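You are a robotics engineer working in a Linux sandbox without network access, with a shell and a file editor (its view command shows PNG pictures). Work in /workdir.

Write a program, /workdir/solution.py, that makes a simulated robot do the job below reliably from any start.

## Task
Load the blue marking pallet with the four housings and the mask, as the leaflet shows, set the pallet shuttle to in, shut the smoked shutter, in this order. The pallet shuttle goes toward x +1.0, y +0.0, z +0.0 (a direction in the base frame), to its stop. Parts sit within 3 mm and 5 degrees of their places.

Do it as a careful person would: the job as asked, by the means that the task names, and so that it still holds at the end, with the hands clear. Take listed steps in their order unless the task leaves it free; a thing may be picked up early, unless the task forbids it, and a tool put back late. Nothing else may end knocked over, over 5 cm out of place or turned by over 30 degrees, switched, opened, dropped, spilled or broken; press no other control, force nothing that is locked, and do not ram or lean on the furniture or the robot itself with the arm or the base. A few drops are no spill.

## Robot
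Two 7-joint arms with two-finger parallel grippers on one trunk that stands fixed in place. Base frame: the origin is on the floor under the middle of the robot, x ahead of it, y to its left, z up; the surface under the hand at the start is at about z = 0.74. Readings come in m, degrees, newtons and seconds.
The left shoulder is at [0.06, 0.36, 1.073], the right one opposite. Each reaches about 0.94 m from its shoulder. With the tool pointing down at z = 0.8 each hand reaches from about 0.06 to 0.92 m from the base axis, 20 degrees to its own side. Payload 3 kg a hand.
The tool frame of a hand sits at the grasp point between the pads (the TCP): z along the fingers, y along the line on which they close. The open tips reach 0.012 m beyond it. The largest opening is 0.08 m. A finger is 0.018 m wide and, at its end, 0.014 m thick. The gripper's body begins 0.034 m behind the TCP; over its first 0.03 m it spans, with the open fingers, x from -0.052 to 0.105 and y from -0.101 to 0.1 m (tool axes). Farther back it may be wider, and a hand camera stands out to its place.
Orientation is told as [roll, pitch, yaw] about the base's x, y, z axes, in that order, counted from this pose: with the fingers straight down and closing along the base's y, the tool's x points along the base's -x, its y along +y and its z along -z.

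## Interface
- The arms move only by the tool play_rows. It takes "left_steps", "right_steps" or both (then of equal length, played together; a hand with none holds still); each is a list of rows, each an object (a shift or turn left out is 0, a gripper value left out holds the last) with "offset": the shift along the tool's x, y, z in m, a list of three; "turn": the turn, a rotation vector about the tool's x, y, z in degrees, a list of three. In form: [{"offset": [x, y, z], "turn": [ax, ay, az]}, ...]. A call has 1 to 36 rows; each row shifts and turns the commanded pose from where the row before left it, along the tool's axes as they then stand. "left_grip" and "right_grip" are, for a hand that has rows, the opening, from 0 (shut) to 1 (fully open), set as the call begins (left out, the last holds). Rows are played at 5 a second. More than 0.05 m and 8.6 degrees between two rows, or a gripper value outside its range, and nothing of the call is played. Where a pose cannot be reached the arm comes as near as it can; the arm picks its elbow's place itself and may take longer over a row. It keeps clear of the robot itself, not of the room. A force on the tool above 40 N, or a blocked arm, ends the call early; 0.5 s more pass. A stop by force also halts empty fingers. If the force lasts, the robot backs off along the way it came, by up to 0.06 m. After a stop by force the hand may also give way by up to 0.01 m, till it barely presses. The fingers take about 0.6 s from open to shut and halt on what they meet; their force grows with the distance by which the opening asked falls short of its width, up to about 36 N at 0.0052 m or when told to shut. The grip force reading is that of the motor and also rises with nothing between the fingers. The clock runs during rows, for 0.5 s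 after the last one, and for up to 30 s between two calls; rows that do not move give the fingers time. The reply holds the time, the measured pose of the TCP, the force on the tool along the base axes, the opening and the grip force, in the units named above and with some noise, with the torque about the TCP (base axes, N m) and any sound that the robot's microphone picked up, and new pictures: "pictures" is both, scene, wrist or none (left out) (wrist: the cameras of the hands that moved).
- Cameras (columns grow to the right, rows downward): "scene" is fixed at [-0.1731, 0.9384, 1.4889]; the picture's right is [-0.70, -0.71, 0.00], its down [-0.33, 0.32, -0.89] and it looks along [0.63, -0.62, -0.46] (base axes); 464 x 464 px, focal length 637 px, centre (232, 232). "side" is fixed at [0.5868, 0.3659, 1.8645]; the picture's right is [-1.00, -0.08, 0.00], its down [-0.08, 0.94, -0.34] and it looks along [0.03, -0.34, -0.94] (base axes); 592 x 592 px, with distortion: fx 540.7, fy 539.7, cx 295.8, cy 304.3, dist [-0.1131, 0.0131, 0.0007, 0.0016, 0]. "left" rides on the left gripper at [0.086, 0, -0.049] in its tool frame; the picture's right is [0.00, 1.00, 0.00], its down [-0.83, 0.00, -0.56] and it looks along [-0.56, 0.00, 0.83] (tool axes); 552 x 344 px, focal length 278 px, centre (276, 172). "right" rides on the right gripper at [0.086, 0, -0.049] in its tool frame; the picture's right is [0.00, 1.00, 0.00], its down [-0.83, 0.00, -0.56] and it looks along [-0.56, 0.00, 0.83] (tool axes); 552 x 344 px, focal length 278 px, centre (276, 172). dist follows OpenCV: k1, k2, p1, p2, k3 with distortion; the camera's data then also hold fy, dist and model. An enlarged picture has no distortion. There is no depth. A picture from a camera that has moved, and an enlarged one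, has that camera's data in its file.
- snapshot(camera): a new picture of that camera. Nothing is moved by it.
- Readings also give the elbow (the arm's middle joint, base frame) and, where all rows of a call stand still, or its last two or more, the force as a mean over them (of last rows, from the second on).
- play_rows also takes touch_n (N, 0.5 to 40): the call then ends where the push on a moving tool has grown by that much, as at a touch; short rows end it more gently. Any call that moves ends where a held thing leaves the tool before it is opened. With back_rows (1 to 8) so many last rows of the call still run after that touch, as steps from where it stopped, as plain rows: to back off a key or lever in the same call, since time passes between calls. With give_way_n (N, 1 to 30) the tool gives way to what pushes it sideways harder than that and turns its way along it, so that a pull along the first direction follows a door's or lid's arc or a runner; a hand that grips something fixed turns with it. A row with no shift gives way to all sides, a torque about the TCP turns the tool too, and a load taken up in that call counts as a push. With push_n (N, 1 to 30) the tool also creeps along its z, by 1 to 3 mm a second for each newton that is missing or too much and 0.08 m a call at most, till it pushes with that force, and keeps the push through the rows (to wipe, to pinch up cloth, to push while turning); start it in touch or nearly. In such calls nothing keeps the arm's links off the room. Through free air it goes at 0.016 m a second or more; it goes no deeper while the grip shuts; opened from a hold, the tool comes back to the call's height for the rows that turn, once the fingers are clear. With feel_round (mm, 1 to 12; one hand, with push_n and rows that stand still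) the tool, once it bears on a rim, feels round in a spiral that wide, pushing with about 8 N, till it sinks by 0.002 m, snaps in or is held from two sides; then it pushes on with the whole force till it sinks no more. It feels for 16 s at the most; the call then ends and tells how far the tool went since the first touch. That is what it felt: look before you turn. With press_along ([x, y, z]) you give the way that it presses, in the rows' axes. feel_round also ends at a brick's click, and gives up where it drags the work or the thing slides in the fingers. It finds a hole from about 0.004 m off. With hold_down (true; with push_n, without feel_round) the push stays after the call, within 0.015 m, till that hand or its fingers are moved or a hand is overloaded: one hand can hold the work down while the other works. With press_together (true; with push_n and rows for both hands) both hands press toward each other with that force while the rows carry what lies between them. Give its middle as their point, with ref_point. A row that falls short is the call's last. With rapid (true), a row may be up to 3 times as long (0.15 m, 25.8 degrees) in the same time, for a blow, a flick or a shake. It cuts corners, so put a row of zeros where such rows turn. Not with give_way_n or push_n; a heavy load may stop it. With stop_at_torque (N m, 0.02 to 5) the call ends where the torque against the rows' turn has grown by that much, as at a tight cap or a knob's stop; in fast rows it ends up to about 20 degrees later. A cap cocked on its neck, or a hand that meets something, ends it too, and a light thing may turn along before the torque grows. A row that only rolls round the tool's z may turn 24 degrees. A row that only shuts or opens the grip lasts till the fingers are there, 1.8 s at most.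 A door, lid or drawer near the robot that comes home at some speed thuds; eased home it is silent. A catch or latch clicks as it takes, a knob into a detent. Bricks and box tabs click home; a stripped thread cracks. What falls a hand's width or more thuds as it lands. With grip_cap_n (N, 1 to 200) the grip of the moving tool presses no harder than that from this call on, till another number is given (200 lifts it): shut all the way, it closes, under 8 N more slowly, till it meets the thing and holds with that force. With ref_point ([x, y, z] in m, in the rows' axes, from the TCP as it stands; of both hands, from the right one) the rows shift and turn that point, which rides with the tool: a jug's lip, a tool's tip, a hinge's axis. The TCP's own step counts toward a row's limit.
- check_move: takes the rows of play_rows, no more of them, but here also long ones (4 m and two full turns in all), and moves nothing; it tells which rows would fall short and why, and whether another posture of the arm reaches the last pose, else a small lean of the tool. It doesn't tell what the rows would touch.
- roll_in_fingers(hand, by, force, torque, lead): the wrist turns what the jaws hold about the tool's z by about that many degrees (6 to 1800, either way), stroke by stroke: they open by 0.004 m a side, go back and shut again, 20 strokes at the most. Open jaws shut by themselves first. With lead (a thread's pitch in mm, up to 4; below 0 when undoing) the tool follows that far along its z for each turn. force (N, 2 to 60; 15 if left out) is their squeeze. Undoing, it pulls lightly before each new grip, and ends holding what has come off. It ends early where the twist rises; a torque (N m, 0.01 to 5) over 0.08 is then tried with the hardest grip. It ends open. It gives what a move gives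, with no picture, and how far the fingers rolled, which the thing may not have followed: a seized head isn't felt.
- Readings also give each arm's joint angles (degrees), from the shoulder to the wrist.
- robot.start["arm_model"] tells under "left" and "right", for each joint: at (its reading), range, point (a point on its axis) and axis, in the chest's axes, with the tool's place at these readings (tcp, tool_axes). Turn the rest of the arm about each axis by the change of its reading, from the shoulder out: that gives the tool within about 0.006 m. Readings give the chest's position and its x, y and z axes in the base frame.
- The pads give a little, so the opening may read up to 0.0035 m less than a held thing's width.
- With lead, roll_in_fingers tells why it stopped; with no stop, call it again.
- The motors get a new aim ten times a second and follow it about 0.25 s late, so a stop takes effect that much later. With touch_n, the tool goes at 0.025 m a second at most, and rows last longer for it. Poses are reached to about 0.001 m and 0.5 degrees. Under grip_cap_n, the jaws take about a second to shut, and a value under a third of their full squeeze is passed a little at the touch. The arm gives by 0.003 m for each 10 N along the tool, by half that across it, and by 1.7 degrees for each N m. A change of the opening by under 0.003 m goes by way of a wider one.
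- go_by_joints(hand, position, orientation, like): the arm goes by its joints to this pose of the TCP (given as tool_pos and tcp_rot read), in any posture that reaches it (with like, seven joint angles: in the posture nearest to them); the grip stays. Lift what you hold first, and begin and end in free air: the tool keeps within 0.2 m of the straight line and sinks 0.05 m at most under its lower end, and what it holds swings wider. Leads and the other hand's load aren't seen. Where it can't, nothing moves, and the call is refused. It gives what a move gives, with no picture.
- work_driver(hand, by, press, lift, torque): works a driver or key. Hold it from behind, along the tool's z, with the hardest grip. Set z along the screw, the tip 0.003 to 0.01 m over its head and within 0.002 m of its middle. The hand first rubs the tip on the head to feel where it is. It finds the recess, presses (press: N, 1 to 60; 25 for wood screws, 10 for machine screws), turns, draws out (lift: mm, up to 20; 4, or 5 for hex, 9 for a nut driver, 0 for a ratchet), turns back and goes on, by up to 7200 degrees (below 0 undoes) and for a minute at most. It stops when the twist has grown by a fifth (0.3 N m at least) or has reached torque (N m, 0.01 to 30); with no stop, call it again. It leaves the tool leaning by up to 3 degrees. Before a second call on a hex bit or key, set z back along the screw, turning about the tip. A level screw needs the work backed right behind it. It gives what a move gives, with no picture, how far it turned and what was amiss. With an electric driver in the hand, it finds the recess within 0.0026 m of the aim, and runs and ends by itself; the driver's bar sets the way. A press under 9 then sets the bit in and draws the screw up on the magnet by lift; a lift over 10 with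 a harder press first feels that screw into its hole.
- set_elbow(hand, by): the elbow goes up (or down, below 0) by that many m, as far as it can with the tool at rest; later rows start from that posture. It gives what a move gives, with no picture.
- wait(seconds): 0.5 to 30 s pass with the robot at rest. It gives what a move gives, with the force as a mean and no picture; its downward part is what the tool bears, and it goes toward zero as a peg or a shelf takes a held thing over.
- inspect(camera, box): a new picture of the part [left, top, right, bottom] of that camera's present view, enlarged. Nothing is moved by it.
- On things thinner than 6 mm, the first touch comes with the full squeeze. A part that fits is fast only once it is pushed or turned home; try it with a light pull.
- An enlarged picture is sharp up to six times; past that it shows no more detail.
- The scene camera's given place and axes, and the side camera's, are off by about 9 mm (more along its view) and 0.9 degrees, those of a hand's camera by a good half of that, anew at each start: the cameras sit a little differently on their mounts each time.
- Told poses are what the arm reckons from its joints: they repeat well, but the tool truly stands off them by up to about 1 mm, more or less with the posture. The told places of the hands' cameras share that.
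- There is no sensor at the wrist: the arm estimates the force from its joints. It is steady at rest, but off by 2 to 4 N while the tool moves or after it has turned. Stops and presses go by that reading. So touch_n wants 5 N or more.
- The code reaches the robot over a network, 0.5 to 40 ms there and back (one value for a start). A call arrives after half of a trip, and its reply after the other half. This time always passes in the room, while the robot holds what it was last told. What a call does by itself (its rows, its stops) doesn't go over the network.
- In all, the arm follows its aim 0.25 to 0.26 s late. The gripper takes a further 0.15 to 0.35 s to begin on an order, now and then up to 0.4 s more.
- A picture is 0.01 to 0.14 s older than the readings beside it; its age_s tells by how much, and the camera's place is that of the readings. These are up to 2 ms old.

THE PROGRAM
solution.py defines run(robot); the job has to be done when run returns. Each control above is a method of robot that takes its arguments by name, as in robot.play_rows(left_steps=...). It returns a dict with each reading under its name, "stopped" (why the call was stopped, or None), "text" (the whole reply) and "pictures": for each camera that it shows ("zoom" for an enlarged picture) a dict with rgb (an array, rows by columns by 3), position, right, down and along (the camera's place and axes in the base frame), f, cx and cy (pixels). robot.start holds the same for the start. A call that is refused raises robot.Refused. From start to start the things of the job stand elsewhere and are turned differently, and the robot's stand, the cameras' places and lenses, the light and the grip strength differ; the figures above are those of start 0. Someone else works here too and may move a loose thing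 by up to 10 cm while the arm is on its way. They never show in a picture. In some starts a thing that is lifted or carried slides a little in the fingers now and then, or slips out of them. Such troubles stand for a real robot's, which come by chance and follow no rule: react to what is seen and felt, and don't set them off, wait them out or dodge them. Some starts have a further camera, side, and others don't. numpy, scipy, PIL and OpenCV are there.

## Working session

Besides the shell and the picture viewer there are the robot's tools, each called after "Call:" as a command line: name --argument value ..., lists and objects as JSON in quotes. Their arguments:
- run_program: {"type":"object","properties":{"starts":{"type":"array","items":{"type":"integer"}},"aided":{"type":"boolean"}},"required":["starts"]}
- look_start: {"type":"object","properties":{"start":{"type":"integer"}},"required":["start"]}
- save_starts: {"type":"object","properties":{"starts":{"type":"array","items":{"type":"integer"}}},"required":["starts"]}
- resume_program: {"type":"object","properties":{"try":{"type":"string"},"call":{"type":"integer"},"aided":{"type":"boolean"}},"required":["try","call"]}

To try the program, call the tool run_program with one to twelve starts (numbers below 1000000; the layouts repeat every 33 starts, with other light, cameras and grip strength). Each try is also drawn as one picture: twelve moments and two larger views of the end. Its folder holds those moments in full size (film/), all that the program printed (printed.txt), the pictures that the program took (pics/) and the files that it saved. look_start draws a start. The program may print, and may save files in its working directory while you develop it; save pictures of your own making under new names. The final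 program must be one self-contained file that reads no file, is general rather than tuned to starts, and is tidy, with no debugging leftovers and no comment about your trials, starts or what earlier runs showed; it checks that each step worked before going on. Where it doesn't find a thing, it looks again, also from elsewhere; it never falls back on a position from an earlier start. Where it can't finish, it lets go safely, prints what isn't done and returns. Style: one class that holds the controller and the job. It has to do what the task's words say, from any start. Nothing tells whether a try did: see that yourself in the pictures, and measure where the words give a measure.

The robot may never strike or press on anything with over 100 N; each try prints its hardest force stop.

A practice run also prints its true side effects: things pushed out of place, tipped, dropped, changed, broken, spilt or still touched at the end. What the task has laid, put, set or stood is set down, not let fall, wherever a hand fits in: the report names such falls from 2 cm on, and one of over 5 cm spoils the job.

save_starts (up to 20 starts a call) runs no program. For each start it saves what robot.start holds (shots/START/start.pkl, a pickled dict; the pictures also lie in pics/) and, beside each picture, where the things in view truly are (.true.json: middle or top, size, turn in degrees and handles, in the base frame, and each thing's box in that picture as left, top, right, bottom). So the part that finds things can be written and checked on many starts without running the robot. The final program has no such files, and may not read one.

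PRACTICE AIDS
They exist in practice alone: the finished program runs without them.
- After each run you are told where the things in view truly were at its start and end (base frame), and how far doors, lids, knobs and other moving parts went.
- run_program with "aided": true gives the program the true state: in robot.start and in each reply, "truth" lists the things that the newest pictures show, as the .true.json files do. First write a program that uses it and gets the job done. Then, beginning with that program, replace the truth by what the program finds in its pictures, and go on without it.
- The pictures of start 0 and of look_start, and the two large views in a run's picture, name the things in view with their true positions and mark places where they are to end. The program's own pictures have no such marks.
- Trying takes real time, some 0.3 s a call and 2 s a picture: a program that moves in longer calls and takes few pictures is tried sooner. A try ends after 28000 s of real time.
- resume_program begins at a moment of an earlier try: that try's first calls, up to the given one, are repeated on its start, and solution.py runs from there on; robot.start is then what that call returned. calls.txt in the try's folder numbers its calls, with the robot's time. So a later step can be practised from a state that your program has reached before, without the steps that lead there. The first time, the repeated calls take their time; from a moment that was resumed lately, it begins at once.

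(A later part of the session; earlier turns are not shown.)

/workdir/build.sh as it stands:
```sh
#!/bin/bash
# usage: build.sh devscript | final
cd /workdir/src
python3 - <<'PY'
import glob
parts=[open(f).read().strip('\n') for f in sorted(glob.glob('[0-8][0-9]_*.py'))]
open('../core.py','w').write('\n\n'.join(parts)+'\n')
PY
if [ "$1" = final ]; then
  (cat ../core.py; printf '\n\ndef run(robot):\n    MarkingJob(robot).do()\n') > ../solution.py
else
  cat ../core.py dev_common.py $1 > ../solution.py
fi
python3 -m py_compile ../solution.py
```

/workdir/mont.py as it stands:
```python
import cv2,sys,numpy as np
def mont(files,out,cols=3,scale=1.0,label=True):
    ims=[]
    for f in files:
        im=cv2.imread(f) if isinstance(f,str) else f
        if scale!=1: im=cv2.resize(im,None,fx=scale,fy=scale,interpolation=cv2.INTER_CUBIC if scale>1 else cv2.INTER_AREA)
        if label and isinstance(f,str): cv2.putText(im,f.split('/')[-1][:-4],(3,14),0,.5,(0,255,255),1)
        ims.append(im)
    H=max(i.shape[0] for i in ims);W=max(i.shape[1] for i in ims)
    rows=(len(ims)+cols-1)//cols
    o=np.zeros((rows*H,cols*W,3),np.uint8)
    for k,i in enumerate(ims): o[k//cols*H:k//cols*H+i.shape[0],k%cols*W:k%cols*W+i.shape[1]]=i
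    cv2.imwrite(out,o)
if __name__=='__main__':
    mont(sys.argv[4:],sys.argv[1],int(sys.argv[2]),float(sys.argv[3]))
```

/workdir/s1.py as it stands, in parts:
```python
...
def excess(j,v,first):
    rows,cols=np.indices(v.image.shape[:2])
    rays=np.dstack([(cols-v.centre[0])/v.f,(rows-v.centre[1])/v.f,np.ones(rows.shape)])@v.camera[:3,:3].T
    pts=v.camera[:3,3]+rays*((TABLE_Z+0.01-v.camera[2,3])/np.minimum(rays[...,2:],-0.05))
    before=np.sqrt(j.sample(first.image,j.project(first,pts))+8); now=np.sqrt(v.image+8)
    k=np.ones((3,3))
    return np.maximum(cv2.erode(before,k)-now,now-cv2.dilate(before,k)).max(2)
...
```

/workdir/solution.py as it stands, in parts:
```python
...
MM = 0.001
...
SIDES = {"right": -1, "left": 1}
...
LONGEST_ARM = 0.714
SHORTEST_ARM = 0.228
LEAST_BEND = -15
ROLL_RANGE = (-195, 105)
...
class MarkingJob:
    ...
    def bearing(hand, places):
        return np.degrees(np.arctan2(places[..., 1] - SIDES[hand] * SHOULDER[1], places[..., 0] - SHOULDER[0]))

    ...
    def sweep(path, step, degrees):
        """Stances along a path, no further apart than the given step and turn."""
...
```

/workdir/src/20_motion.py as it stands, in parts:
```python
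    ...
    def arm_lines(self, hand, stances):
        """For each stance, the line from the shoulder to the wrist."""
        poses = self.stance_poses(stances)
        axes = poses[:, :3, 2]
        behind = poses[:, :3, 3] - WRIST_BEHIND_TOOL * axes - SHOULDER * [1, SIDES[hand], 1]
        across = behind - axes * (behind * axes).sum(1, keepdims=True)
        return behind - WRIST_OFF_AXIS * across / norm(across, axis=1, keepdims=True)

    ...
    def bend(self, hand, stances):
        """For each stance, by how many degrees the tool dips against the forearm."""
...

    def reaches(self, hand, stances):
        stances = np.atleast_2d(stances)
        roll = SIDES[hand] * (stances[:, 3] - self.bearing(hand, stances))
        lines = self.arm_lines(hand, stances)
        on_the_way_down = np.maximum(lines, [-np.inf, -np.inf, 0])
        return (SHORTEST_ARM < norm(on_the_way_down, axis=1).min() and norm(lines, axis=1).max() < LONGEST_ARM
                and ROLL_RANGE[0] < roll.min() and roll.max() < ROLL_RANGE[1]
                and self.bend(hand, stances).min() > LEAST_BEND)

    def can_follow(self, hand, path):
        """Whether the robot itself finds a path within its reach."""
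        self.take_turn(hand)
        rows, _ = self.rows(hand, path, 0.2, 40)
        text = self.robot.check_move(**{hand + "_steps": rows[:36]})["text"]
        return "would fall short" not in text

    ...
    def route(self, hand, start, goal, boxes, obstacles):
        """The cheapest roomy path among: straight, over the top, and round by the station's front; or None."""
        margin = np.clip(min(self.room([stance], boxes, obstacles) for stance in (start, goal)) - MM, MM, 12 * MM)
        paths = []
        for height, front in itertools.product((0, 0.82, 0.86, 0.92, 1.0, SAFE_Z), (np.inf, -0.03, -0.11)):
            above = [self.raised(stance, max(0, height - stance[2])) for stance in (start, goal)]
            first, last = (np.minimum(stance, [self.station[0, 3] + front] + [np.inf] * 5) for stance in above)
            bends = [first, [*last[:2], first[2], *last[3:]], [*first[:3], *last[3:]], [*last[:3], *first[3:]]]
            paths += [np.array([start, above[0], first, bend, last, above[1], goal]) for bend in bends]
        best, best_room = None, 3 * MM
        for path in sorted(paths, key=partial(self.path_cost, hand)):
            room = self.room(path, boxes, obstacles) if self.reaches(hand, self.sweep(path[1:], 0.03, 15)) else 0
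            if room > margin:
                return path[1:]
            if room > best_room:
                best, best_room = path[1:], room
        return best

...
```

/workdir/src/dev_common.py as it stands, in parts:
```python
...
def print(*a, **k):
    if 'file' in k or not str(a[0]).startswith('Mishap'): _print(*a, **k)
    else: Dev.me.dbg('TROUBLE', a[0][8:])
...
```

```bash
cd /workdir && ./build.sh final && for s in 208 210; do echo == $s; grep -h 'TROUBLE\|plan \|SEARCH\|picked\|hold change\|lower\|shows\|DROP' runs/039_start$s/log.txt | cut -c1-200; done
```

```text
== 208
[69] plan red housing left [712.03 228.83 764.97  -3.53 -10.    -0.  ] [734.73  39.41 795.36 -90.12 -10.     0.  ] 0.01 slant 0.0 0.0
[82] picked 39.0
[87]    hold change [-0.6  -0.18 -0.03] [ 0.03  0.27 -0.03] 0.88
[96]    lower [ 0.16 -0.63  0.4 ] [0.4, 1.8, 0.0]
[101]    shows red housing
[101] plan silver housing left [601.79  40.47 763.53 -94.35   0.     0.  ] [734.51   7.59 793.85 -90.1   -0.    -0.  ] 0.01 slant 0.0 0.0
[112] picked 39.0
[114]    hold change [-0.73 -0.15  0.59] [-0.01 -0.75  0.  ] 0.86
[124]    lower [ 0.52 -0.01  0.21] [-0.2, 1.3, -0.5]
[130]    shows silver housing
[130] plan black housing left [790.74 212.51 763.48 -29.09  -0.    -0.  ] [734.72 -26.37 793.79 -90.01  -0.    -0.  ] 0.01 slant 0.0 0.0
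[143] picked 39.0
[148]    hold change [-0.75 -0.23 -0.05] [-0.02  0.13 -0.  ] 0.84
[158]    lower [ 0.79 -0.52  0.81] [0.2, 0.3, 1.2]
[164]    shows black housing
[169] plan gold housing right [ 724.04 -197.95  764.95   13.16  -10.     -0.  ] [734.9  -58.03 795.23  89.86 -10.     0.  ] 0.01 slant 0.0 0.0
[183] picked 39.0
[185] TROUBLE the gold housing slipped out of the fingers.
[212] SEARCH gold housing guess [ 714.56 -198.3   750.99] found [ 715.07 -198.13  750.27] mark 0.7 [40, 41, 42, 43, 44]
[212] SEARCH tilt 1.03
[222] plan gold housing right [ 713.97 -198.34  764.22   12.72  -11.02   -0.16] [734.9  -58.03 795.23  89.86 -10.     0.  ] 0.01 slant 1.03 0.0
[235] picked 39.0
[241]    hold change [-0.15  0.07 -0.11] [-0.02  0.    0.01] 0.81
[250]    lower [0.2  0.44 1.31] [-1.3, -0.1, 1.2]
[255]    shows gold housing
[260] plan mask left [832.39 323.39 760.5  -69.65 -10.     0.  ] [734.29  -8.94 812.66  -0.14 -10.    -0.  ] 0.01 slant 0.0 0.0
[267] TROUBLE the mask is not where it was seen.
[272] plan mask left [825.41 404.58 759.   108.23  -0.    -0.  ] [735.15  -8.94 811.19  -0.14   0.    -0.  ] 0.01 slant 0.0 0.0
[286] picked 11.7
[289] TROUBLE there is no clear path for the left hand.
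[291] TROUBLE the mask slipped out of the fingers.
[296] TROUBLE there is no clear path for the left hand.
[298] TROUBLE there is no clear path for the left hand.
[301] TROUBLE there is no clear path for the left hand.
[303] TROUBLE there is no clear path for the left hand.
[306] TROUBLE there is no clear path for the left hand.
[309] TROUBLE there is no clear path for the left hand.
[312] TROUBLE the left hand fell short of its aim.
[314] TROUBLE the left hand fell short of its aim.
[317] TROUBLE the left hand fell short of its aim.
[320] TROUBLE the left hand fell short of its aim.
[323] TROUBLE there is no clear path for the left hand.
[326] TROUBLE there is no clear path for the left hand.
== 210
[72] plan red housing left [ 636.77  269.7   764.98 -162.46  -10.     -0.  ] [684.71  88.28 795.9  -89.9  -10.     0.  ] 0.01 slant 0.0 0.0
[88] picked 39.2
[91]    hold change [-0.11 -0.04  0.14] [ 0.05 -0.23 -0.04] 0.88
[96]    lower [ 0.44 -0.35  0.63] [1.0, -1.0, -0.9]
[100]    shows red housing
[107] plan silver housing right [ 543.22 -149.61  763.51   57.19    0.     -0.  ] [685.11  56.56 794.35  90.14   0.     0.  ] 0.01 slant 0.0 0.0
[120] picked 39.2
[123]    hold change [-0.34  0.06  3.82] [-0.02 -1.77  0.02] 0.74
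[133]    lower [0.55 0.81 0.53] [0.7, -1.2, -1.1]
[138]    shows silver housing
[144] plan black housing left [838.43 237.23 763.51 -86.39   0.     0.  ] [684.97  22.87 794.42 -90.05  -0.     0.  ] 0.01 slant 0.0 0.0
[158] picked 39.2
[162]    hold change [ 0.22 -0.11  0.22] [ 0.02 -0.16 -0.01] 0.85
[173]    lower [ 0.28 -0.07  0.92] [-1.3, 0.6, 0.4]
[178]    shows black housing
[183] plan gold housing right [ 743.61 -150.55  766.04  170.09   20.      0.  ] [685.26  -6.99 796.95  90.09  20.     0.  ] 0.01 slant 0.0 0.0
[198] picked 39.2
[202] TROUBLE the gold housing slipped out of the fingers.
[251] SEARCH gold housing guess [ 655.35 -152.21  751.01] found [ 654.73 -151.92  751.82] mark 0.71 [46, 47, 48, 49, 50]
[251] SEARCH tilt 0.76
[251] plan gold housing right [ 654.73 -152.64  765.8    97.88   -9.37   -0.42] [685.27  -9.57 795.89  90.09 -10.     0.  ] 0.01 slant 0.76 0.0
[270] picked 39.2
[273]    hold change [-0.03  0.18 -0.03] [ 0.01 -0.18  0.03] 0.85
[283]    lower [0.53 0.19 0.73] [0.0, -2.6, 0.2]
[287]    shows gold housing
[292] plan mask left [658.97 420.75 759.06  60.45  -0.    -0.  ] [685.14  40.02 811.96  -0.05   0.    -0.01] 0.01 slant 0.0 0.01
[305] picked 11.9
[310]    hold change [ 0.23 -0.15 -0.24] [ 0.02  0.15 -0.16] 0.81
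[319]    lower [-0.07  0.02  1.24] [-1.3, -1.0, 0.5]
[323]    shows mask
```

```bash
cd /workdir && awk '/^\[26[7-9]\]/{f=1} f' runs/039_start208/log.txt | cut -c1-230 | head -90; cat src/40_station.py
```

```text
[267]     fit 48 mask [827.81 318.79 739.89] [ -0.01  -0.04 103.07] sup 0.03
[267] TROUBLE the mask is not where it was seen.
[270]       j left [ 604.63  190.54 1109.39    0.     -0.      0.  ] [21.6, 2.3, -4.4, 109.7, 0.1, 68.1, 17.1]
[272]     fit 50 mask [825.41 404.58 740.  ] [ -0.    -0.   108.23] sup 0.83
[272] plan mask left [825.41 404.58 759.   108.23  -0.    -0.  ] [735.15  -8.94 811.19  -0.14   0.    -0.  ] 0.01 slant 0.0 0.0
[277]       j left [825.41 404.58 799.   108.23  -0.    -0.  ] [8.9, 63.0, -19.8, 62.8, 20.9, 57.5, 96.4]
[280]     fit 51 mask [826.04 403.73 740.5 ] [ -0.09  -0.02 108.2 ] sup 0.94
[286] picked 11.7
[289] TROUBLE there is no clear path for the left hand.
[291] MOVEFAIL left the mask slipped out of the fingers 
 [[826.6 402.9 839.9 108.3   0.4  -0.3]
 [826.6 402.9 839.9 108.3   0.4  -0.3]
 [826.6 402.9 854.9 108.3   0.4  -0.3]
 [826.6 402.9 854.9 108.3   0.4  -0.3]
 [826.6 402.9 879.9 108.3   0.4  -0.3]] 
 left_tool_pos: [0.8262, 0.4032, 0.8799]
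left_tcp_rot: [-0.3, 0.4, 108.3]
left_force: [-1.8, 0.0, -0.3]
left_torque: [-0.04, -0.23, -0.06]
left_finger_gap: 0.0
left_grip_force: 31.1
left_joint angles: [9.8, 54.9, -20.8, 65.4, 19.4, 62.6, 96.6]
left_elbow: [0.3629, 0.3379, 1.1918]
left joints allow a turn about the tool's z of: [330.0, -30.0]
[291] TROUBLE the mask slipped out of the fingers.
[296] TROUBLE there is no clear path for the left hand.
[298] TROUBLE there is no clear path for the left hand.
[301] TROUBLE there is no clear path for the left hand.
[303] TROUBLE there is no clear path for the left hand.
[306] TROUBLE there is no clear path for the left hand.
[309] TROUBLE there is no clear path for the left hand.
[312] MOVEFAIL left the left hand fell short of its aim 
 [[ 821.9  403.2 1119.5  108.3    0.1   -0.7]
 [ 821.9  403.2 1119.5  108.3    0.1   -0.7]
 [ 821.9  403.2 1134.5  108.3    0.1   -0.7]
 [ 821.9  403.2 1134.5  108.3    0.1   -0.7]
 [ 821.9  403.2 1159.5  108.3    0.1   -0.7]] 
 left_tool_pos: [0.8188, 0.4038, 1.1282]
left_tcp_rot: [-0.7, 0.2, 108.3]
left_force: [0.8, 1.2, 0.0]
left_mean force: [0.67, 1.28, 0.32]
left_torque: [-0.11, 0.22, -0.06]
left_finger_gap: 0.0199
left_grip_force: 0.1
left_joint angles: [9.4, 59.8, -52.6, 25.3, 44.9, 102.6, 97.3]
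left_elbow: [0.3649, 0.376, 1.189]
[312] TROUBLE the left hand fell short of its aim.
[314] MOVEFAIL left the left hand fell short of its aim 
 [[ 818.8  403.8 1128.2  108.3    0.2   -0.7]
 [ 818.8  403.8 1128.2  108.3    0.2   -0.7]
 [ 818.8  403.8 1143.2  108.3    0.2   -0.7]
 [ 818.8  403.8 1143.2  108.3    0.2   -0.7]
 [ 818.8  403.8 1168.2  108.3    0.2   -0.7]] 
 left_tool_pos: [0.8164, 0.4042, 1.1378]
left_tcp_rot: [-1.0, 0.3, 108.2]
left_force: [-0.5, 0.6, 0.6]
left_mean force: [-0.29, 0.55, 0.4]
left_torque: [-0.16, -0.16, 0.05]
left_finger_gap: 0.0199
left_grip_force: 0.1
left_joint angles: [9.2, 58.6, -50.9, 25.5, 43.2, 102.7, 97.4]
left_elbow: [0.363, 0.3751, 1.193]
[314] TROUBLE the left hand fell short of its aim.
[317] MOVEFAIL left the left hand fell short of its aim 
 [[ 816.4   404.2  1137.8   108.21    0.3    -1.  ]
 [ 816.4   404.2  1137.8   108.21    0.3    -1.  ]
 [ 816.4   404.2  1152.8   108.21    0.3    -1.  ]
 [ 816.4   404.2  1152.8   108.21    0.3    -1.  ]
 [ 816.4   404.2  1177.8   108.21    0.3    -1.  ]] 
 left_tool_pos: [0.8141, 0.4039, 1.1474]
left_tcp_rot: [-1.4, 0.5, 108.3]
left_force: [0.5, -0.6, 0.0]
left_mean force: [0.36, -0.41, -0.06]
left_torque: [0.08, 0.03, -0.02]
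left_finger_gap: 0.0199
left_grip_force: 0.1
left_joint angles: [9.1, 57.2, -48.6, 26.0, 40.8, 102.6, 97.7]
left_elbow: [0.3609, 0.374, 1.198]
[317] TROUBLE the left hand fell short of its aim.
[320] MOVEFAIL left the left hand fell short of its aim 
 [[ 814.1   403.9  1147.4   108.31    0.5    -1.4 ]
 [ 814.1   403.9  1147.4   108.31    0.5    -1.4 ]
 [ 814.1   403.9  1162.4   108.31    0.5    -1.4 ]
 [ 814.1   403.9  1162.4   108.31    0.5    -1.4 ]
 [ 814.1   403.9  1187.4   108.31    0.5    -1.4 ]] 
 left_tool_pos: [0.8114, 0.4045, 1.1563]
left_tcp_rot: [-1.5, 0.8, 108.1]
left_force: [-0.7, -1.3, 0.2]
left_mean force: [-0.77, -1.04, 0.3]
left_torque: [0.22, -0.12, 0.15]
    # ------------------------------------------------------------------ finding the station

    def find_station(self):
        """Look for the blue pallet from high above."""
        for hand in SIDES:
            above = self.raised(self.here(hand), max(0, SAFE_Z - self.here(hand)[2]))
            self.move(hand, above, self.mirrored(hand, REST))
            self.grip(hand, FULL_OPENING)
        for x, hand in itertools.product((0.42, 0.58, 0.32), SIDES):
            self.move(hand, self.mirrored(hand, (x, 0.14, SAFE_Z + 0.03, 0, 12, 0)))
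            for pose in self.patches(self.plan_view(self.look(hand), TABLE_Z + PALLET_TOP), self.pallet):
                self.station = self.pallet.pose = self.pose(pose[:3, 3])
                return True
            self.move(hand, self.mirrored(hand, REST))
        raise RuntimeError("the pallet is nowhere to be seen")

    def calibrate(self, hand):
        """Find how the camera sits on the hand, and where the pallet is, from three close views."""
        corners = np.array([(x, y, 0) for x in (-32, 32) for y in (-80, 0, 80)]) * MM
        sightings = []
        for stance in PALLET_VIEWS:
            self.go_to_view(hand, stance)
            view = self.look(hand, self.surround(self.pallet, self.pallet.pose, 22 * MM))
            pose = self.scan(view, self.pallet, self.pallet.pose, [22 * MM, 22 * MM, 18 * MM, 0, 0, 0], NO_BOXES)
            pose, support = self.fit(view, self.pallet, pose, [5 * MM] * 3 + [2] * 3, NO_BOXES)
            if support > 0.6:
                sightings.append((view, self.project(view, self.apply(pose, corners))))
            if len(sightings) == 3:
                break
        else:
            raise RuntimeError(f"the {hand} camera does not make out the pallet")

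        def unpack(values):
            mount = self.mount[hand] @ self.nudged(np.eye(4), values[:6])
            return mount, self.pose(values[6:9], self.turn(z=np.degrees(values[9])))

        def errors(values):
            mount, pallet = unpack(values)
            found = [values[:3] / 0.01, values[3:6] / 0.02, [(values[8] - TABLE_Z - PALLET_TOP) / (0.5 * MM)]]
            for view, pixels in sightings:
                view.camera = view.tool @ mount
                found.append((self.project(view, self.apply(pallet, corners)) - pixels).ravel())
            return np.concatenate(found)

        solved = least_squares(errors, [0] * 6 + [*self.station[:3, 3], 0], x_scale=MM)
        self.mount[hand], self.pallet.pose = unpack(solved.x)
        self.station = self.pose(self.pallet.pose[:3, 3])
        self.calibrated.add(hand)
```

View /workdir/runs/039_start208/film.png

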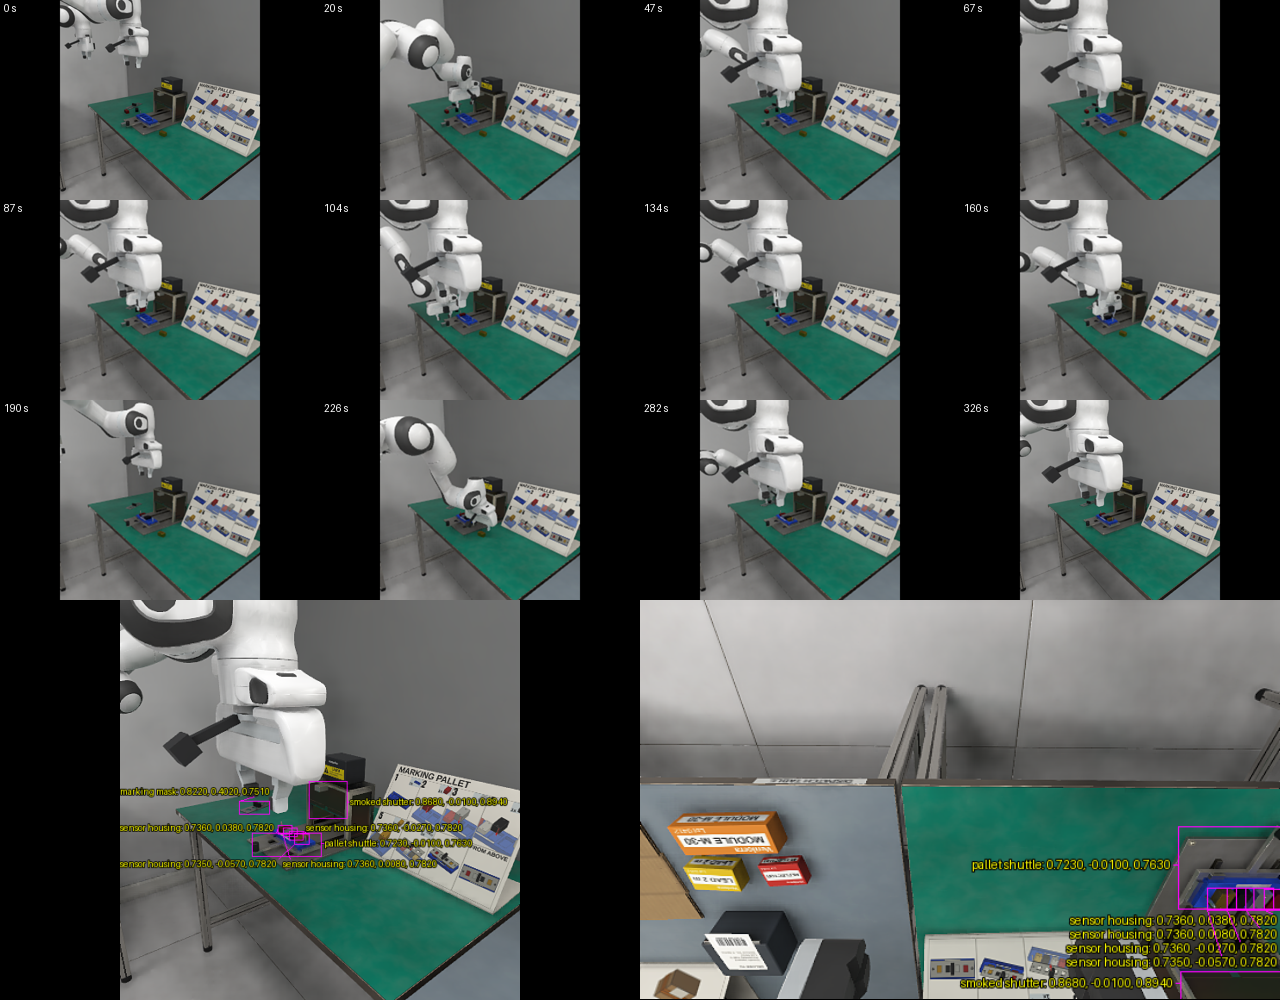

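```bash
cd /workdir && python - <<'E'
p='src/20_motion.py'
s=open(p).read()
old=s[s.index('    def reaches(self, hand, stances):'):s.index('    def can_follow(')]
new='''    def excess(self, hand, stances):
        """For each of the arm's limits, by how many mm or degrees the stances pass it."""
        stances = np.atleast_2d(stances)
        roll = SIDES[hand] * (stances[:, 3] - self.bearing(hand, stances))
        lines = self.arm_lines(hand, stances)
        on_the_way_down = np.maximum(lines, [-np.inf, -np.inf, 0])
        return np.max([(SHORTEST_ARM - norm(on_the_way_down, axis=1)) / MM, (norm(lines, axis=1) - LONGEST_ARM) / MM,
                       ROLL_RANGE[0] - roll, roll - ROLL_RANGE[1], LEAST_BEND - self.bend(hand, stances)], axis=1)

    def reaches(self, hand, stances, allowance=0):
        return (self.excess(hand, stances) < allowance).all()

'''
s=s.replace(old,new)
old='''        best, best_room = None, 3 * MM
        for path in sorted(paths, key=partial(self.path_cost, hand)):
            room = self.room(path, boxes, obstacles) if self.reaches(hand, self.sweep(path[1:], 0.03, 15)) else 0
            if room > margin:
'''
new='''        allowance = np.maximum(self.excess(hand, [start, goal]) + 2, 0)  # a hand at a limit has to get away from it
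        best, best_room = None, 3 * MM
        for path in sorted(paths, key=partial(self.path_cost, hand)):
            in_reach = self.reaches(hand, self.sweep(path[1:], 0.03, 15), allowance)
            room = self.room(path, boxes, obstacles) if in_reach else 0
            if room > margin:
'''
assert old in s
s=s.replace(old,new)
open(p,'w').write(s)
E
./build.sh final; grep -n 'reaches(' solution.py; python - <<'E'
import glob,sys
sys.path.insert(0,'/workdir')
from mont import mont
fs=sorted(glob.glob('/workdir/runs/038_start210/pics/*_zoom.png'))
print([f[-12:-9] for f in fs])
E
cat /workdir/runs/038_start210/calls.txt | awk '{printf "%s:%s:%s ", $1,$2,substr($4,1,4)}' | cut -c1-3000
```

```text
446:    def reaches(self, hand, stances, allowance=0):
478:            in_reach = self.reaches(hand, self.sweep(path[1:], 0.03, 15), allowance)
1077:            if not self.reaches(hand, path):
1103:        if not self.reaches(hand, stance):
['012', '016', '018', '022', '023', '024', '025', '028', '032', '033', '043', '046', '049', '052', '053', '071', '079', '091', '100', '115', '116', '117', '120', '123', '124', '125', '137', '145', '148', '154', '157', '161', '164', '167', '173', '257', '258', '259', '262', '267', '268', '269', '270', '278', '279', '282', '283', '290', '293', '295', '298', '303', '306', '308', '311', '315', '317', '321', '323', '326', '329', '332', '335', '337', '341', '342', '343', '347', '348', '352', '353', '354', '355', '356', '365', '366', '371', '377', '380', '382', '385', '389', '392', '394', '396', '398', '400', '406', '409', '412', '415', '419', '421', '423', '426', '427', '428', '431', '434', '435', '436', '437', '445', '446', '451', '457', '460', '463', '466', '470', '474', '476', '478', '481', '483', '487', '490', '493', '495', '497', '499',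 '503', '509', '522', '523', '524', '525', '527', '529', '531', '536', '539', '546', '557', '558', '559', '560', '562', '564', '566', '572', '575', '581', '587', '593', '599', '606', '616', '623', '629', '639', '645', '657', '659', '661', '663', '665', '671', '677', '684', '694', '709', '724']
1:3.6:play 2:4.7:play 3:5.8:wait 4:8.3:play 5:9.4:play 6:10.5:wait 7:13.4:play 8:13.4:snap 9:16.5:play 10:16.5:insp 11:20.1:play 12:21.1:set_ 13:21.1:insp 14:24.7:play 15:24.7:insp 16:27.5:play 17:27.5:snap 18:27.7:insp 19:28.0:insp 20:28.3:insp 21:28.6:insp 22:30.9:play 23:30.9:snap 24:31.1:insp 25:34.5:play 26:34.5:snap 27:34.6:insp 28:34.8:insp 29:38.4:play 30:38.5:snap 31:40.5:play 32:40.5:snap 33:43.2:play 34:44.3:set_ 35:48.8:play 36:48.9:insp 37:52.2:play 38:53.3:set_ 39:53.3:insp 40:56.8:play 41:56.8:insp 42:59.5:play 43:59.5:snap 44:59.6:insp 45:59.8:insp 46:62.1:play 47:62.1:snap 48:65.3:play 49:65.3:snap 50:68.7:play 51:69.5:set_ 52:69.5:snap 53:71.3:play 54:72.2:set_ 55:72.2:snap 56:72.7:chec 57:77.8:play 58:79.5:play 59:80.6:wait 60:80.6:insp 61:83.2:play 62:84.8:play 63:85.8:wait 64:87.6:play 65:90.7:play 66:90.8:insp 67:93.1:play 68:94.2:play 69:95.5:play 70:96.7:play 71:98.0:play 72:100.5:play 73:102.0:play 74:103.1:wait 75:104.8:play 76:104.8:insp 77:109.6:play 78:111.0:set_ 79:111.0:chec 80:114.8:play 81:116.3:play 82:117.3:wait 83:117.4:insp 84:120.0:play 85:121.5:play 86:122.5:wait 87:124.3:play 88:127.2:play 89:129.0:play 90:130.0:wait 91:133.4:play 92:134.9:play 93:135.9:wait 94:136.0:snap 95:136.1:insp 96:136.3:insp 97:136.6:insp 98:138.6:play 99:138.7:snap 100:138.8:insp 101:142.1:play 102:142.2:snap 103:142.2:insp 104:142.4:insp 105:142.6:insp 106:146.1:play 107:146.2:snap 108:148.2:play 109:148.2:snap 110:150.8:play 111:153.7:play 112:155.3:play 113:156.3:wait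 114:156.3:snap 115:156.4:insp 116:158.5:play 117:159.3:set_ 118:159.4:snap 119:162.8:play 120:163.6:set_ 121:163.6:snap 122:163.7:insp 123:167.3:play 124:167.3:snap 125:167.4:insp 126:169.3:play 127:169.3:snap 128:173.3:play 129:174.1:set_ 130:174.1:insp 131:177.5:play 132:178.9:set_ 133:178.9:insp 134:182.7:play 135:186.7:play 136:186.7:insp 137:190.1:play 138:190.9:set_ 139:190.9:insp 140:194.1:play 141:194.1:insp 142:199.2:chec 143:202.2:play 144:203.7:play 145:204.7:wait 146:204.8:insp 147:207.3:play 148:208.9:play 149:209.9:wait 150:211.3:play 151:213.0:play 152:220.8:play 153:221.9:play 154:223.0:set_ 155:225.2:play 156:226.4:play 157:228.3:play 158:230.3:play 159:231.5:play 160:233.4:play 161:235.6:play 162:236.8:play 163:238.8:play 164:240.9:play 165:242.1:play 166:244.1:play 167:246.2:play 168:247.4:play 169:249.3:play 170:251.5:play 171:252.7:play 172:254.6:play 173:256.8:play 174:258.0:play 175:259.9:play 176:262.1:play 177:263.3:play 178:265.2:play 179:265.3:chec 180:266.7:play 181:268.9:play 182:270.1:play 183:272.1:play 184:274.0:play 185:275.4:play 186:277.3:play 187:279.5:play 188:280.7:play 189:282.6:play 190:284.8:play 191:286.0:play 192:288.0:play 193:290.1:play 194:291.3:play 195:293.3:play 196:295.4:play 197:296.8:play 198:298.7:play 199:300.8:play 200:302.0:play 201:303.9:play 202:306.1:play 203:307.3:play 204:309.3:play 205:309.4:chec 206:310.9:play 207:313.1:play 208:314.3:play 209:316.2:play 210:318.2:play 211:319.5:play 212:321.4:play 213:
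```

```bash
cd /workdir && python - <<'E'
import glob
from mont import mont
d='runs/038_start210/pics/'
fs=[d+n+'_zoom.png' for n in '100 154 157 161 164 167 173 290 293 295 298 303 308 311 315 317 321 323 326 329'.split()]
mont(fs,'v/a.png',4,0.6)
E
ls runs/038_start210/film; grep -n 'reaches\|def ' src/75_slide.py
```

```text
00_0s.png
01_40s.png
02_83s.png
03_123s.png
04_173s.png
05_246s.png
06_344s.png
07_480s.png
08_673s.png
09_790s.png
10_924s.png
11_1050s.png
4:    def best_stroke(self, starts, shift, opening, now, then):
23:    def begin_stroke(self, stroke):
29:    def plan_drag(self, part):
48:    def drag(self, part):
60:    def shift_slider(self, slider, shift):
66:    def plan_slide(self, slider):
80:    def sight_slider(self, hand, slider):
94:    def slide(self, slider):
```

View /workdir/v/a.png

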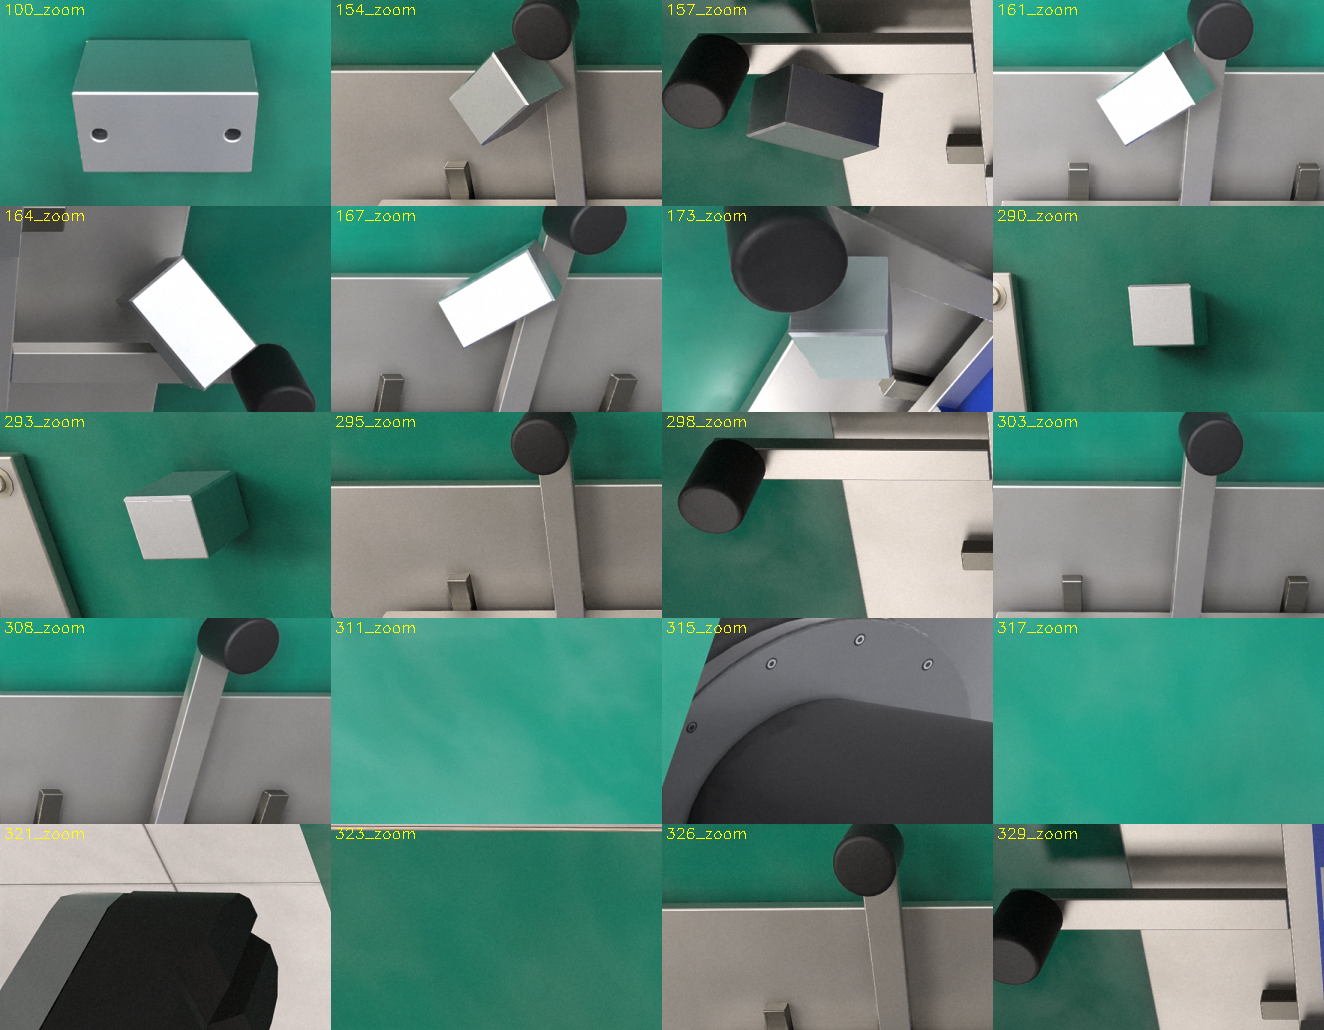

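```bash
cd /workdir && python - <<'E'
import cv2
im=cv2.imread('runs/038_start210/film/05_246s.png'); print(im.shape)
h,w=im.shape[:2]
cv2.imwrite('v/a.png',cv2.resize(im[int(h*.35):int(h*.95),int(w*.4):],None,fx=3,fy=3,interpolation=cv2.INTER_CUBIC))
E
cat src/dev_resume.py src/dev_cont.py; cat src/10_geom.py | sed -n 95,189p
```

```text
(400, 640, 3)
import glob
class Proxy:
    def __init__(s, robot, n):
        s.r = robot; s.start = dict(robot.start); s.start['pictures'] = pickle.load(open(f'/workdir/shots/{n % 33}/start.pkl', 'rb'))['pictures']
    def __getattr__(s, k): return getattr(s.r, k)
def restore(robot, run, last, cls=None):
    n = int(run.split('start')[1]); j = (cls or Dev)(Proxy(robot, n))
    V = [pickle.load(open(f, 'rb')) for f in sorted(glob.glob(f'/workdir/runs/{run}/view*.pkl'))[:last]]
    for d in V: j.mount[d['hand']] = inv(d['tool']) @ d['camera']
    j.calibrated = set(SIDES); j.station = V[-1]['station']
    for p in j.parts + [j.pallet]: p.pose = V[-1]['poses'][p.name]
    for hand, st in itertools.product(SIDES, LOOKOUTS):
        s = j.mirrored(hand, [*st, 0]) + [*j.station[:3, 3], 0, 0, 0]
        want = j.stance_poses(s)[0]
        C = [d for d in V[:30] if d['hand'] == hand and d['f'] < 300]
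        d = dict(min(C, key=lambda d: norm(d['tool'] - want))); d['image'] = d['image'].astype(np.float32)
        j.first_views[hand, st] = SimpleNamespace(**d)
        if not len(j.leaflet): j.leaflet = j.spot_leaflet(j.first_views[hand, st])
    return j
class Cont(Dev):
    def find_station(self): return True
    def first_tour(self): return True
def run(robot):
    j = restore(robot, RUN, LAST, Cont)
    for p in j.parts:
        if not j.seated(p): p.pose = None; p.may_have_fallen = p.colour == FALLEN
    try:
        j.do()
    except Exception:
        traceback.print_exc()
RUN, LAST, FALLEN = '030_start107', 46, 'black'
    @staticmethod
    def lines(pairs, spacing):
        """Edge samples (point and direction) along straight edges given in mm."""
        samples = []
        for start, end in np.array(pairs, float):
            length = norm(end - start)
            for share in np.linspace(1.5 / length, 1 - 1.5 / length, max(2, round(length / spacing))):
                samples.append([(start + share * (end - start)) * MM, (end - start) / length])
        return samples

    @classmethod
    def rectangle(cls, x, y, z, half_x, half_y, spacing):
        corners = [(x + i * half_x, y + j * half_y, z) for i, j in ((1, 1), (-1, 1), (-1, -1), (1, -1))]
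        return cls.lines([(corners[k - 1], corners[k]) for k in range(4)], spacing)

    @staticmethod
    def circle(x, y, z, radius):
        return [[np.array([x + radius * np.cos(a), y + radius * np.sin(a), z]) * MM, [-np.sin(a), np.cos(a), 0]]
                for a in np.arange(8) * np.pi / 4]

    @classmethod
    def box_edges(cls, span, spacing):
        x0, x1, y0, y1, z0, z1 = span
        rims = [cls.rectangle((x0 + x1) / 2, (y0 + y1) / 2, z, (x1 - x0) / 2, (y1 - y0) / 2, spacing)
                for z in (z0, z1)]
        return rims[0] + rims[1] + cls.lines([((x, y, z0), (x, y, z1)) for x in (x0, x1) for y in (y0, y1)], spacing)

    def make_pallet(self):
        edges = self.rectangle(0, 0, 0, 32, 80, 4) + self.rectangle(-27, 0, 0.4, 3.1, 30.1, 4)
        for y in POCKETS.values():
            edges += self.rectangle(0, y, 0, 20.5, 12.5, 3)
        return SimpleNamespace(name="pallet", colour="blue", boxes=self.boxes(PALLET),
                               edges=np.array(edges), outline=(70 * MM, 164 * MM), pose=None)

    def make_part(self, name, colour, drawing, edges, **traits):
        """A loose part, which is held by its first box.

        outline, face  size and height of the face that shows from above
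        foot           height of the underside
        bite           how far down the fingers take it
        seat, entry    its pose on the pallet, and how far it sinks into that place
        yaw_doubt      by how many degrees a patch of its colour may mislead about its turn
        topple         by how many degrees a fall may tip it
        holes          what tells its top from its other faces, if anything
        """
        return SimpleNamespace(name=name, colour=colour, boxes=self.boxes(drawing), edges=np.array(edges),
                               pose=None, taken_from=NO_BOXES, may_have_fallen=False, **traits)

    def make_housing(self, colour):
        foot, face = np.array(HOUSING[0][4:]) * MM
        rims = self.circle(15, 0, 11, 2) + self.circle(-15, 0, 11, 2)
        edges = self.box_edges(HOUSING[0] - BEVEL * np.sign(HOUSING[0]), 2.5) + rims
        return self.make_part(colour + " housing", colour, HOUSING, edges,
                              outline=(40 * MM, 24 * MM), face=face, foot=foot, bite=10.5 * MM,
                              seat=self.pose([0, POCKETS[colour] * MM, -foot - POCKET_DEPTH]), entry=POCKET_DEPTH,
                              yaw_doubt=90, topple=180,
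                              holes=SimpleNamespace(boxes=self.boxes(HOUSING), edges=np.array(rims)))

    def make_mask(self):
        edges = self.rectangle(0, 0, 2, 27, 79, 4) + self.circle(0, 71, 2, 4) + self.circle(0, -71, 2, 4)
        for y in POCKETS.values():
            edges += self.rectangle(0, y, 2, 11, 8, 3)
        height = np.ptp(HOUSING[0][4:]) * MM - POCKET_DEPTH
        return self.make_part("mask", "grey", MASK, edges,
                              outline=(54 * MM, 158 * MM), face=MASK[1][5] * MM, foot=0.0, bite=16 * MM,
                              seat=self.pose([0, 0, height]), entry=PIN_TOP - height,
                              yaw_doubt=8, topple=40, holes=None)

    def make_slider(self, name, drawing, hold, travel, tilts):
        """A thing on runners, with its handle (the first box), where to hold that, and how to lean for it."""
        return SimpleNamespace(name=name, boxes=self.boxes(drawing), edges=np.array(self.box_edges(drawing[0], 2.5)),
                               hold=np.array(hold) * MM, travel=np.array(travel) * MM, tilts=tilts, shift=np.zeros(3))

    def finger_boxes(self, opening):
        gap = opening / MM / 2
        finger = [(-9.5, 9.5, gap, gap + 14.5, -8, 12), (-11, 11, gap, gap + 26, -34, -8)]
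        return self.boxes(finger + [(x0, x1, -y1, -y0, z0, z1) for x0, x1, y0, y1, z0, z1 in finger])

    def station_boxes(self):
        """The frame, the shuttle and the shutter's handle as they now stand."""
        sliders = [self.pose(slider.shift) @ slider.boxes for slider in (self.shuttle, self.shutter)]
        return self.station @ np.concatenate([self.boxes(FRAME), *sliders])

    def things_boxes(self, without=None):
        """The pallet and the parts that lie at known places."""
        things = [thing for thing in [self.pallet] + self.parts if thing.pose is not None and thing is not without]
        return np.concatenate([thing.pose @ thing.boxes for thing in things] + [NO_BOXES])

    def scenery(self, without=None):
        """All that is known to stand on the table."""
        return np.concatenate([self.station_boxes(), self.things_boxes(without), self.leaflet])

    def obstacles(self, without=None):
        table = self.pose([0, 0, TABLE_Z]) @ self.boxes([(0, 2000, -1000, 1000, -500, 0)])
        return np.concatenate([table, self.scenery(without)])
```

View /workdir/v/a.png

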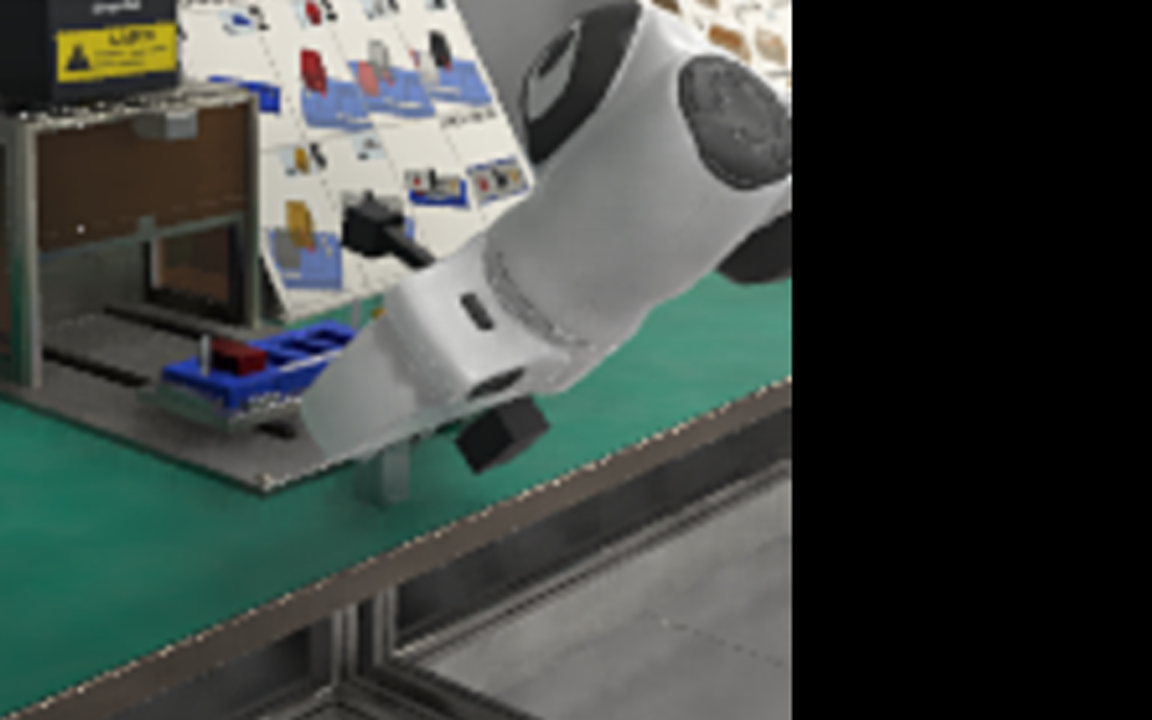

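```bash
cd /workdir && sed -n 1,75p src/30_vision.py; ls runs/038_start210/pics | grep -v zoom | grep png | tr '\n' ' '; cat runs/038_start210/pics/$(ls runs/038_start210/pics | grep left.json | sed -n 3p); cat s3.py | head -50
```

```text
    # ------------------------------------------------------------------ pictures

    def look(self, hand, around=None):
        """A picture from the hand's camera, enlarged to the given points if there are any."""
        tool = self.tool(hand)
        camera = tool @ self.mount[hand]
        if around is None:
            picture = self.robot.snapshot(camera=hand)["pictures"][hand]
        else:
            whole = self.robot.start["pictures"][hand]
            size = np.array(whole["rgb"].shape[1::-1])
            seen = self.apply(inv(camera), around)
            pixels = seen[:, :2] / np.maximum(seen[:, 2:], 0.02) * whole["f"] + [whole["cx"], whole["cy"]]
            low, high = np.clip(pixels.min(0), 0, size), np.clip(pixels.max(0), 0, size)
            extent = size * np.clip(((high - low) / size).max(), 1 / 6, 1)
            corner = np.clip((low + high - extent) / 2, 0, size - extent)
            box = [int(value) for value in (*corner, *(corner + extent))]
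            picture = self.robot.inspect(camera=hand, box=box)["pictures"]["zoom"]
        return SimpleNamespace(
            image=cv2.GaussianBlur(picture["rgb"].astype(np.float32), (0, 0), 0.8), f=picture["f"],
            centre=np.array([picture["cx"], picture["cy"]]) - 0.5, camera=camera, tool=tool,
            fingers=tool @ self.finger_boxes(self.gap(hand)))

    def surround(self, thing, pose, margin):
        """The corners of a thing's boxes, widened by a margin."""
        return np.concatenate([self.apply(pose @ box, CORNERS) + margin * CORNERS @ pose[:3, :3].T * [1, 1, 0.3]
                               for box in thing.boxes])

    @staticmethod
    def project(view, points):
        seen = (points - view.camera[:3, 3]) @ view.camera[:3, :3]
        return seen[..., :2] / np.maximum(seen[..., 2:], 0.005) * view.f + view.centre

    @staticmethod
    def sample(image, pixels):
        """The image's values at a two-dimensional array of pixels; 0 outside."""
        pixels = np.clip(pixels, -10, 10000).astype(np.float32)
        return cv2.remap(image, pixels[..., 0], pixels[..., 1], cv2.INTER_LINEAR)

    @staticmethod
    def inside(view, pixels, border=3):
        return ((pixels > border) & (pixels < np.array(view.image.shape[1::-1]) - 1 - border)).all(-1)

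    @staticmethod
    def in_sight(eye, points, boxes, growth):
        """Which points no box hides from an eye, with the boxes grown by a length."""
        hidden = np.zeros(np.broadcast(eye, points).shape[:-1], bool)
        for box in boxes:
            local, limit = inv(box), 1 + growth / norm(box[:3, :3], axis=0)
            start, rays = eye @ local[:3, :3].T + local[:3, 3], (points - eye) @ local[:3, :3].T + 1e-12
            first, second = (-limit - start) / rays, (limit - start) / rays
            enter, leave = np.minimum(first, second).max(-1), np.maximum(first, second).min(-1)
            hidden |= (enter < leave) & (enter < 1) & (leave > 0)
        return ~hidden

    def visible_edges(self, view, thing, pose, others):
        eye, points = view.camera[:3, 3], self.apply(pose, thing.edges[:, 0])
        return thing.edges[self.in_sight(eye, points, pose @ thing.boxes, -0.5 * MM)
                           & self.in_sight(eye, points, np.concatenate([view.fingers, others]), 1.2 * MM)]

    def image_edges(self, view, edges, pose):
        """The edge samples' places, their pixels and their normals in the picture."""
        points = self.apply(pose, edges[:, 0])
        pixels = self.project(view, points)
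        along = self.project(view, points + 0.1 * MM * edges[:, 1] @ pose[:3, :3].T) - pixels
        return points, pixels, along[:, ::-1] * [1, -1] / (norm(along, axis=1)[:, None] + 1e-12)

    @staticmethod
    def edge_field(view, blur):
        """The picture's gradients as a tensor at each pixel, in units of its grain."""
        dy, dx = np.gradient(cv2.GaussianBlur(np.sqrt(view.image + 8), (0, 0), max(0.6, blur)), axis=(0, 1))
        field = np.dstack([(dx * dx).sum(2), (dx * dy).sum(2), (dy * dy).sum(2)])
        return field / (9 * np.median(field[..., 0] + field[..., 2]) + 1e-6)

    def edge_match(self, field, pixels, normals):
000_left.png 000_right.png 000_scene.png 000_side.png 010_right.png 021_right.png 027_right.png 031_right.png 035_right.png 038_right.png 051_left.png 056_left.png 058_left.png 062_left.png 065_left.png 114_right.png 119_right.png 122_right.png 128_right.png 130_right.png 136_left.png 140_left.png 144_left.png 147_left.png 150_left.png 256_right.png 261_right.png 266_right.png 272_right.png 274_right.png 277_left.png 281_left.png 287_left.png 289_left.png 292_left.png 340_right.png 346_right.png 351_right.png 358_right.png 360_right.png 364_left.png 370_left.png 374_left.png 376_left.png 379_left.png 425_right.png 430_right.png 433_right.png 439_right.png 441_right.png 444_left.png 450_left.png 454_left.png 456_left.png 459_left.png 521_left.png 556_left.png 656_left.png {"position": [0.4691, 0.0901, 1.0491], "right": [0.0027, 1.0, -0.0018], "down": [0.8276, -0.0012, 0.5613], "along": [0.5613, -0.003, -0.8276], "f": 278.5, "cx": 276.0, "cy": 172.0, "age_s": 0.021}from s2 import *
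D=drops('015_*')
for i,r in enumerate(D):
    j,part,views=prep(r); c=np.array(r['true']['centre']); out=[]; tried=[]
    for k in range(3):
        G=j.guess_fallen(part,views,tried); tried.append(G); e=norm(centre(j,part,G)-c)*1000; out.append(round(e))
        if e<25: break
    if e>=25: G=j.pose(c-[0,0,0.011*(part.name=='mask')],j.turn(z=r['true']['yaw']+90))
    keys=sorted(r['zoom'],key=lambda k:rank(j,part,G,k))[:5]
    Z=[view(r['run'],r['zoom'][k]) for k in keys]
    P,m=j.fit_fallen(part,G,Z)
    print(i,r['run'][4:],part.name[:5],'t',r['true']['tilt'],'guess err',out,'fit',((centre(j,part,P)-c)*1000).round(1),'tilt %.0f'%tilt(P),'m %.2f'%m,flush=True)
```

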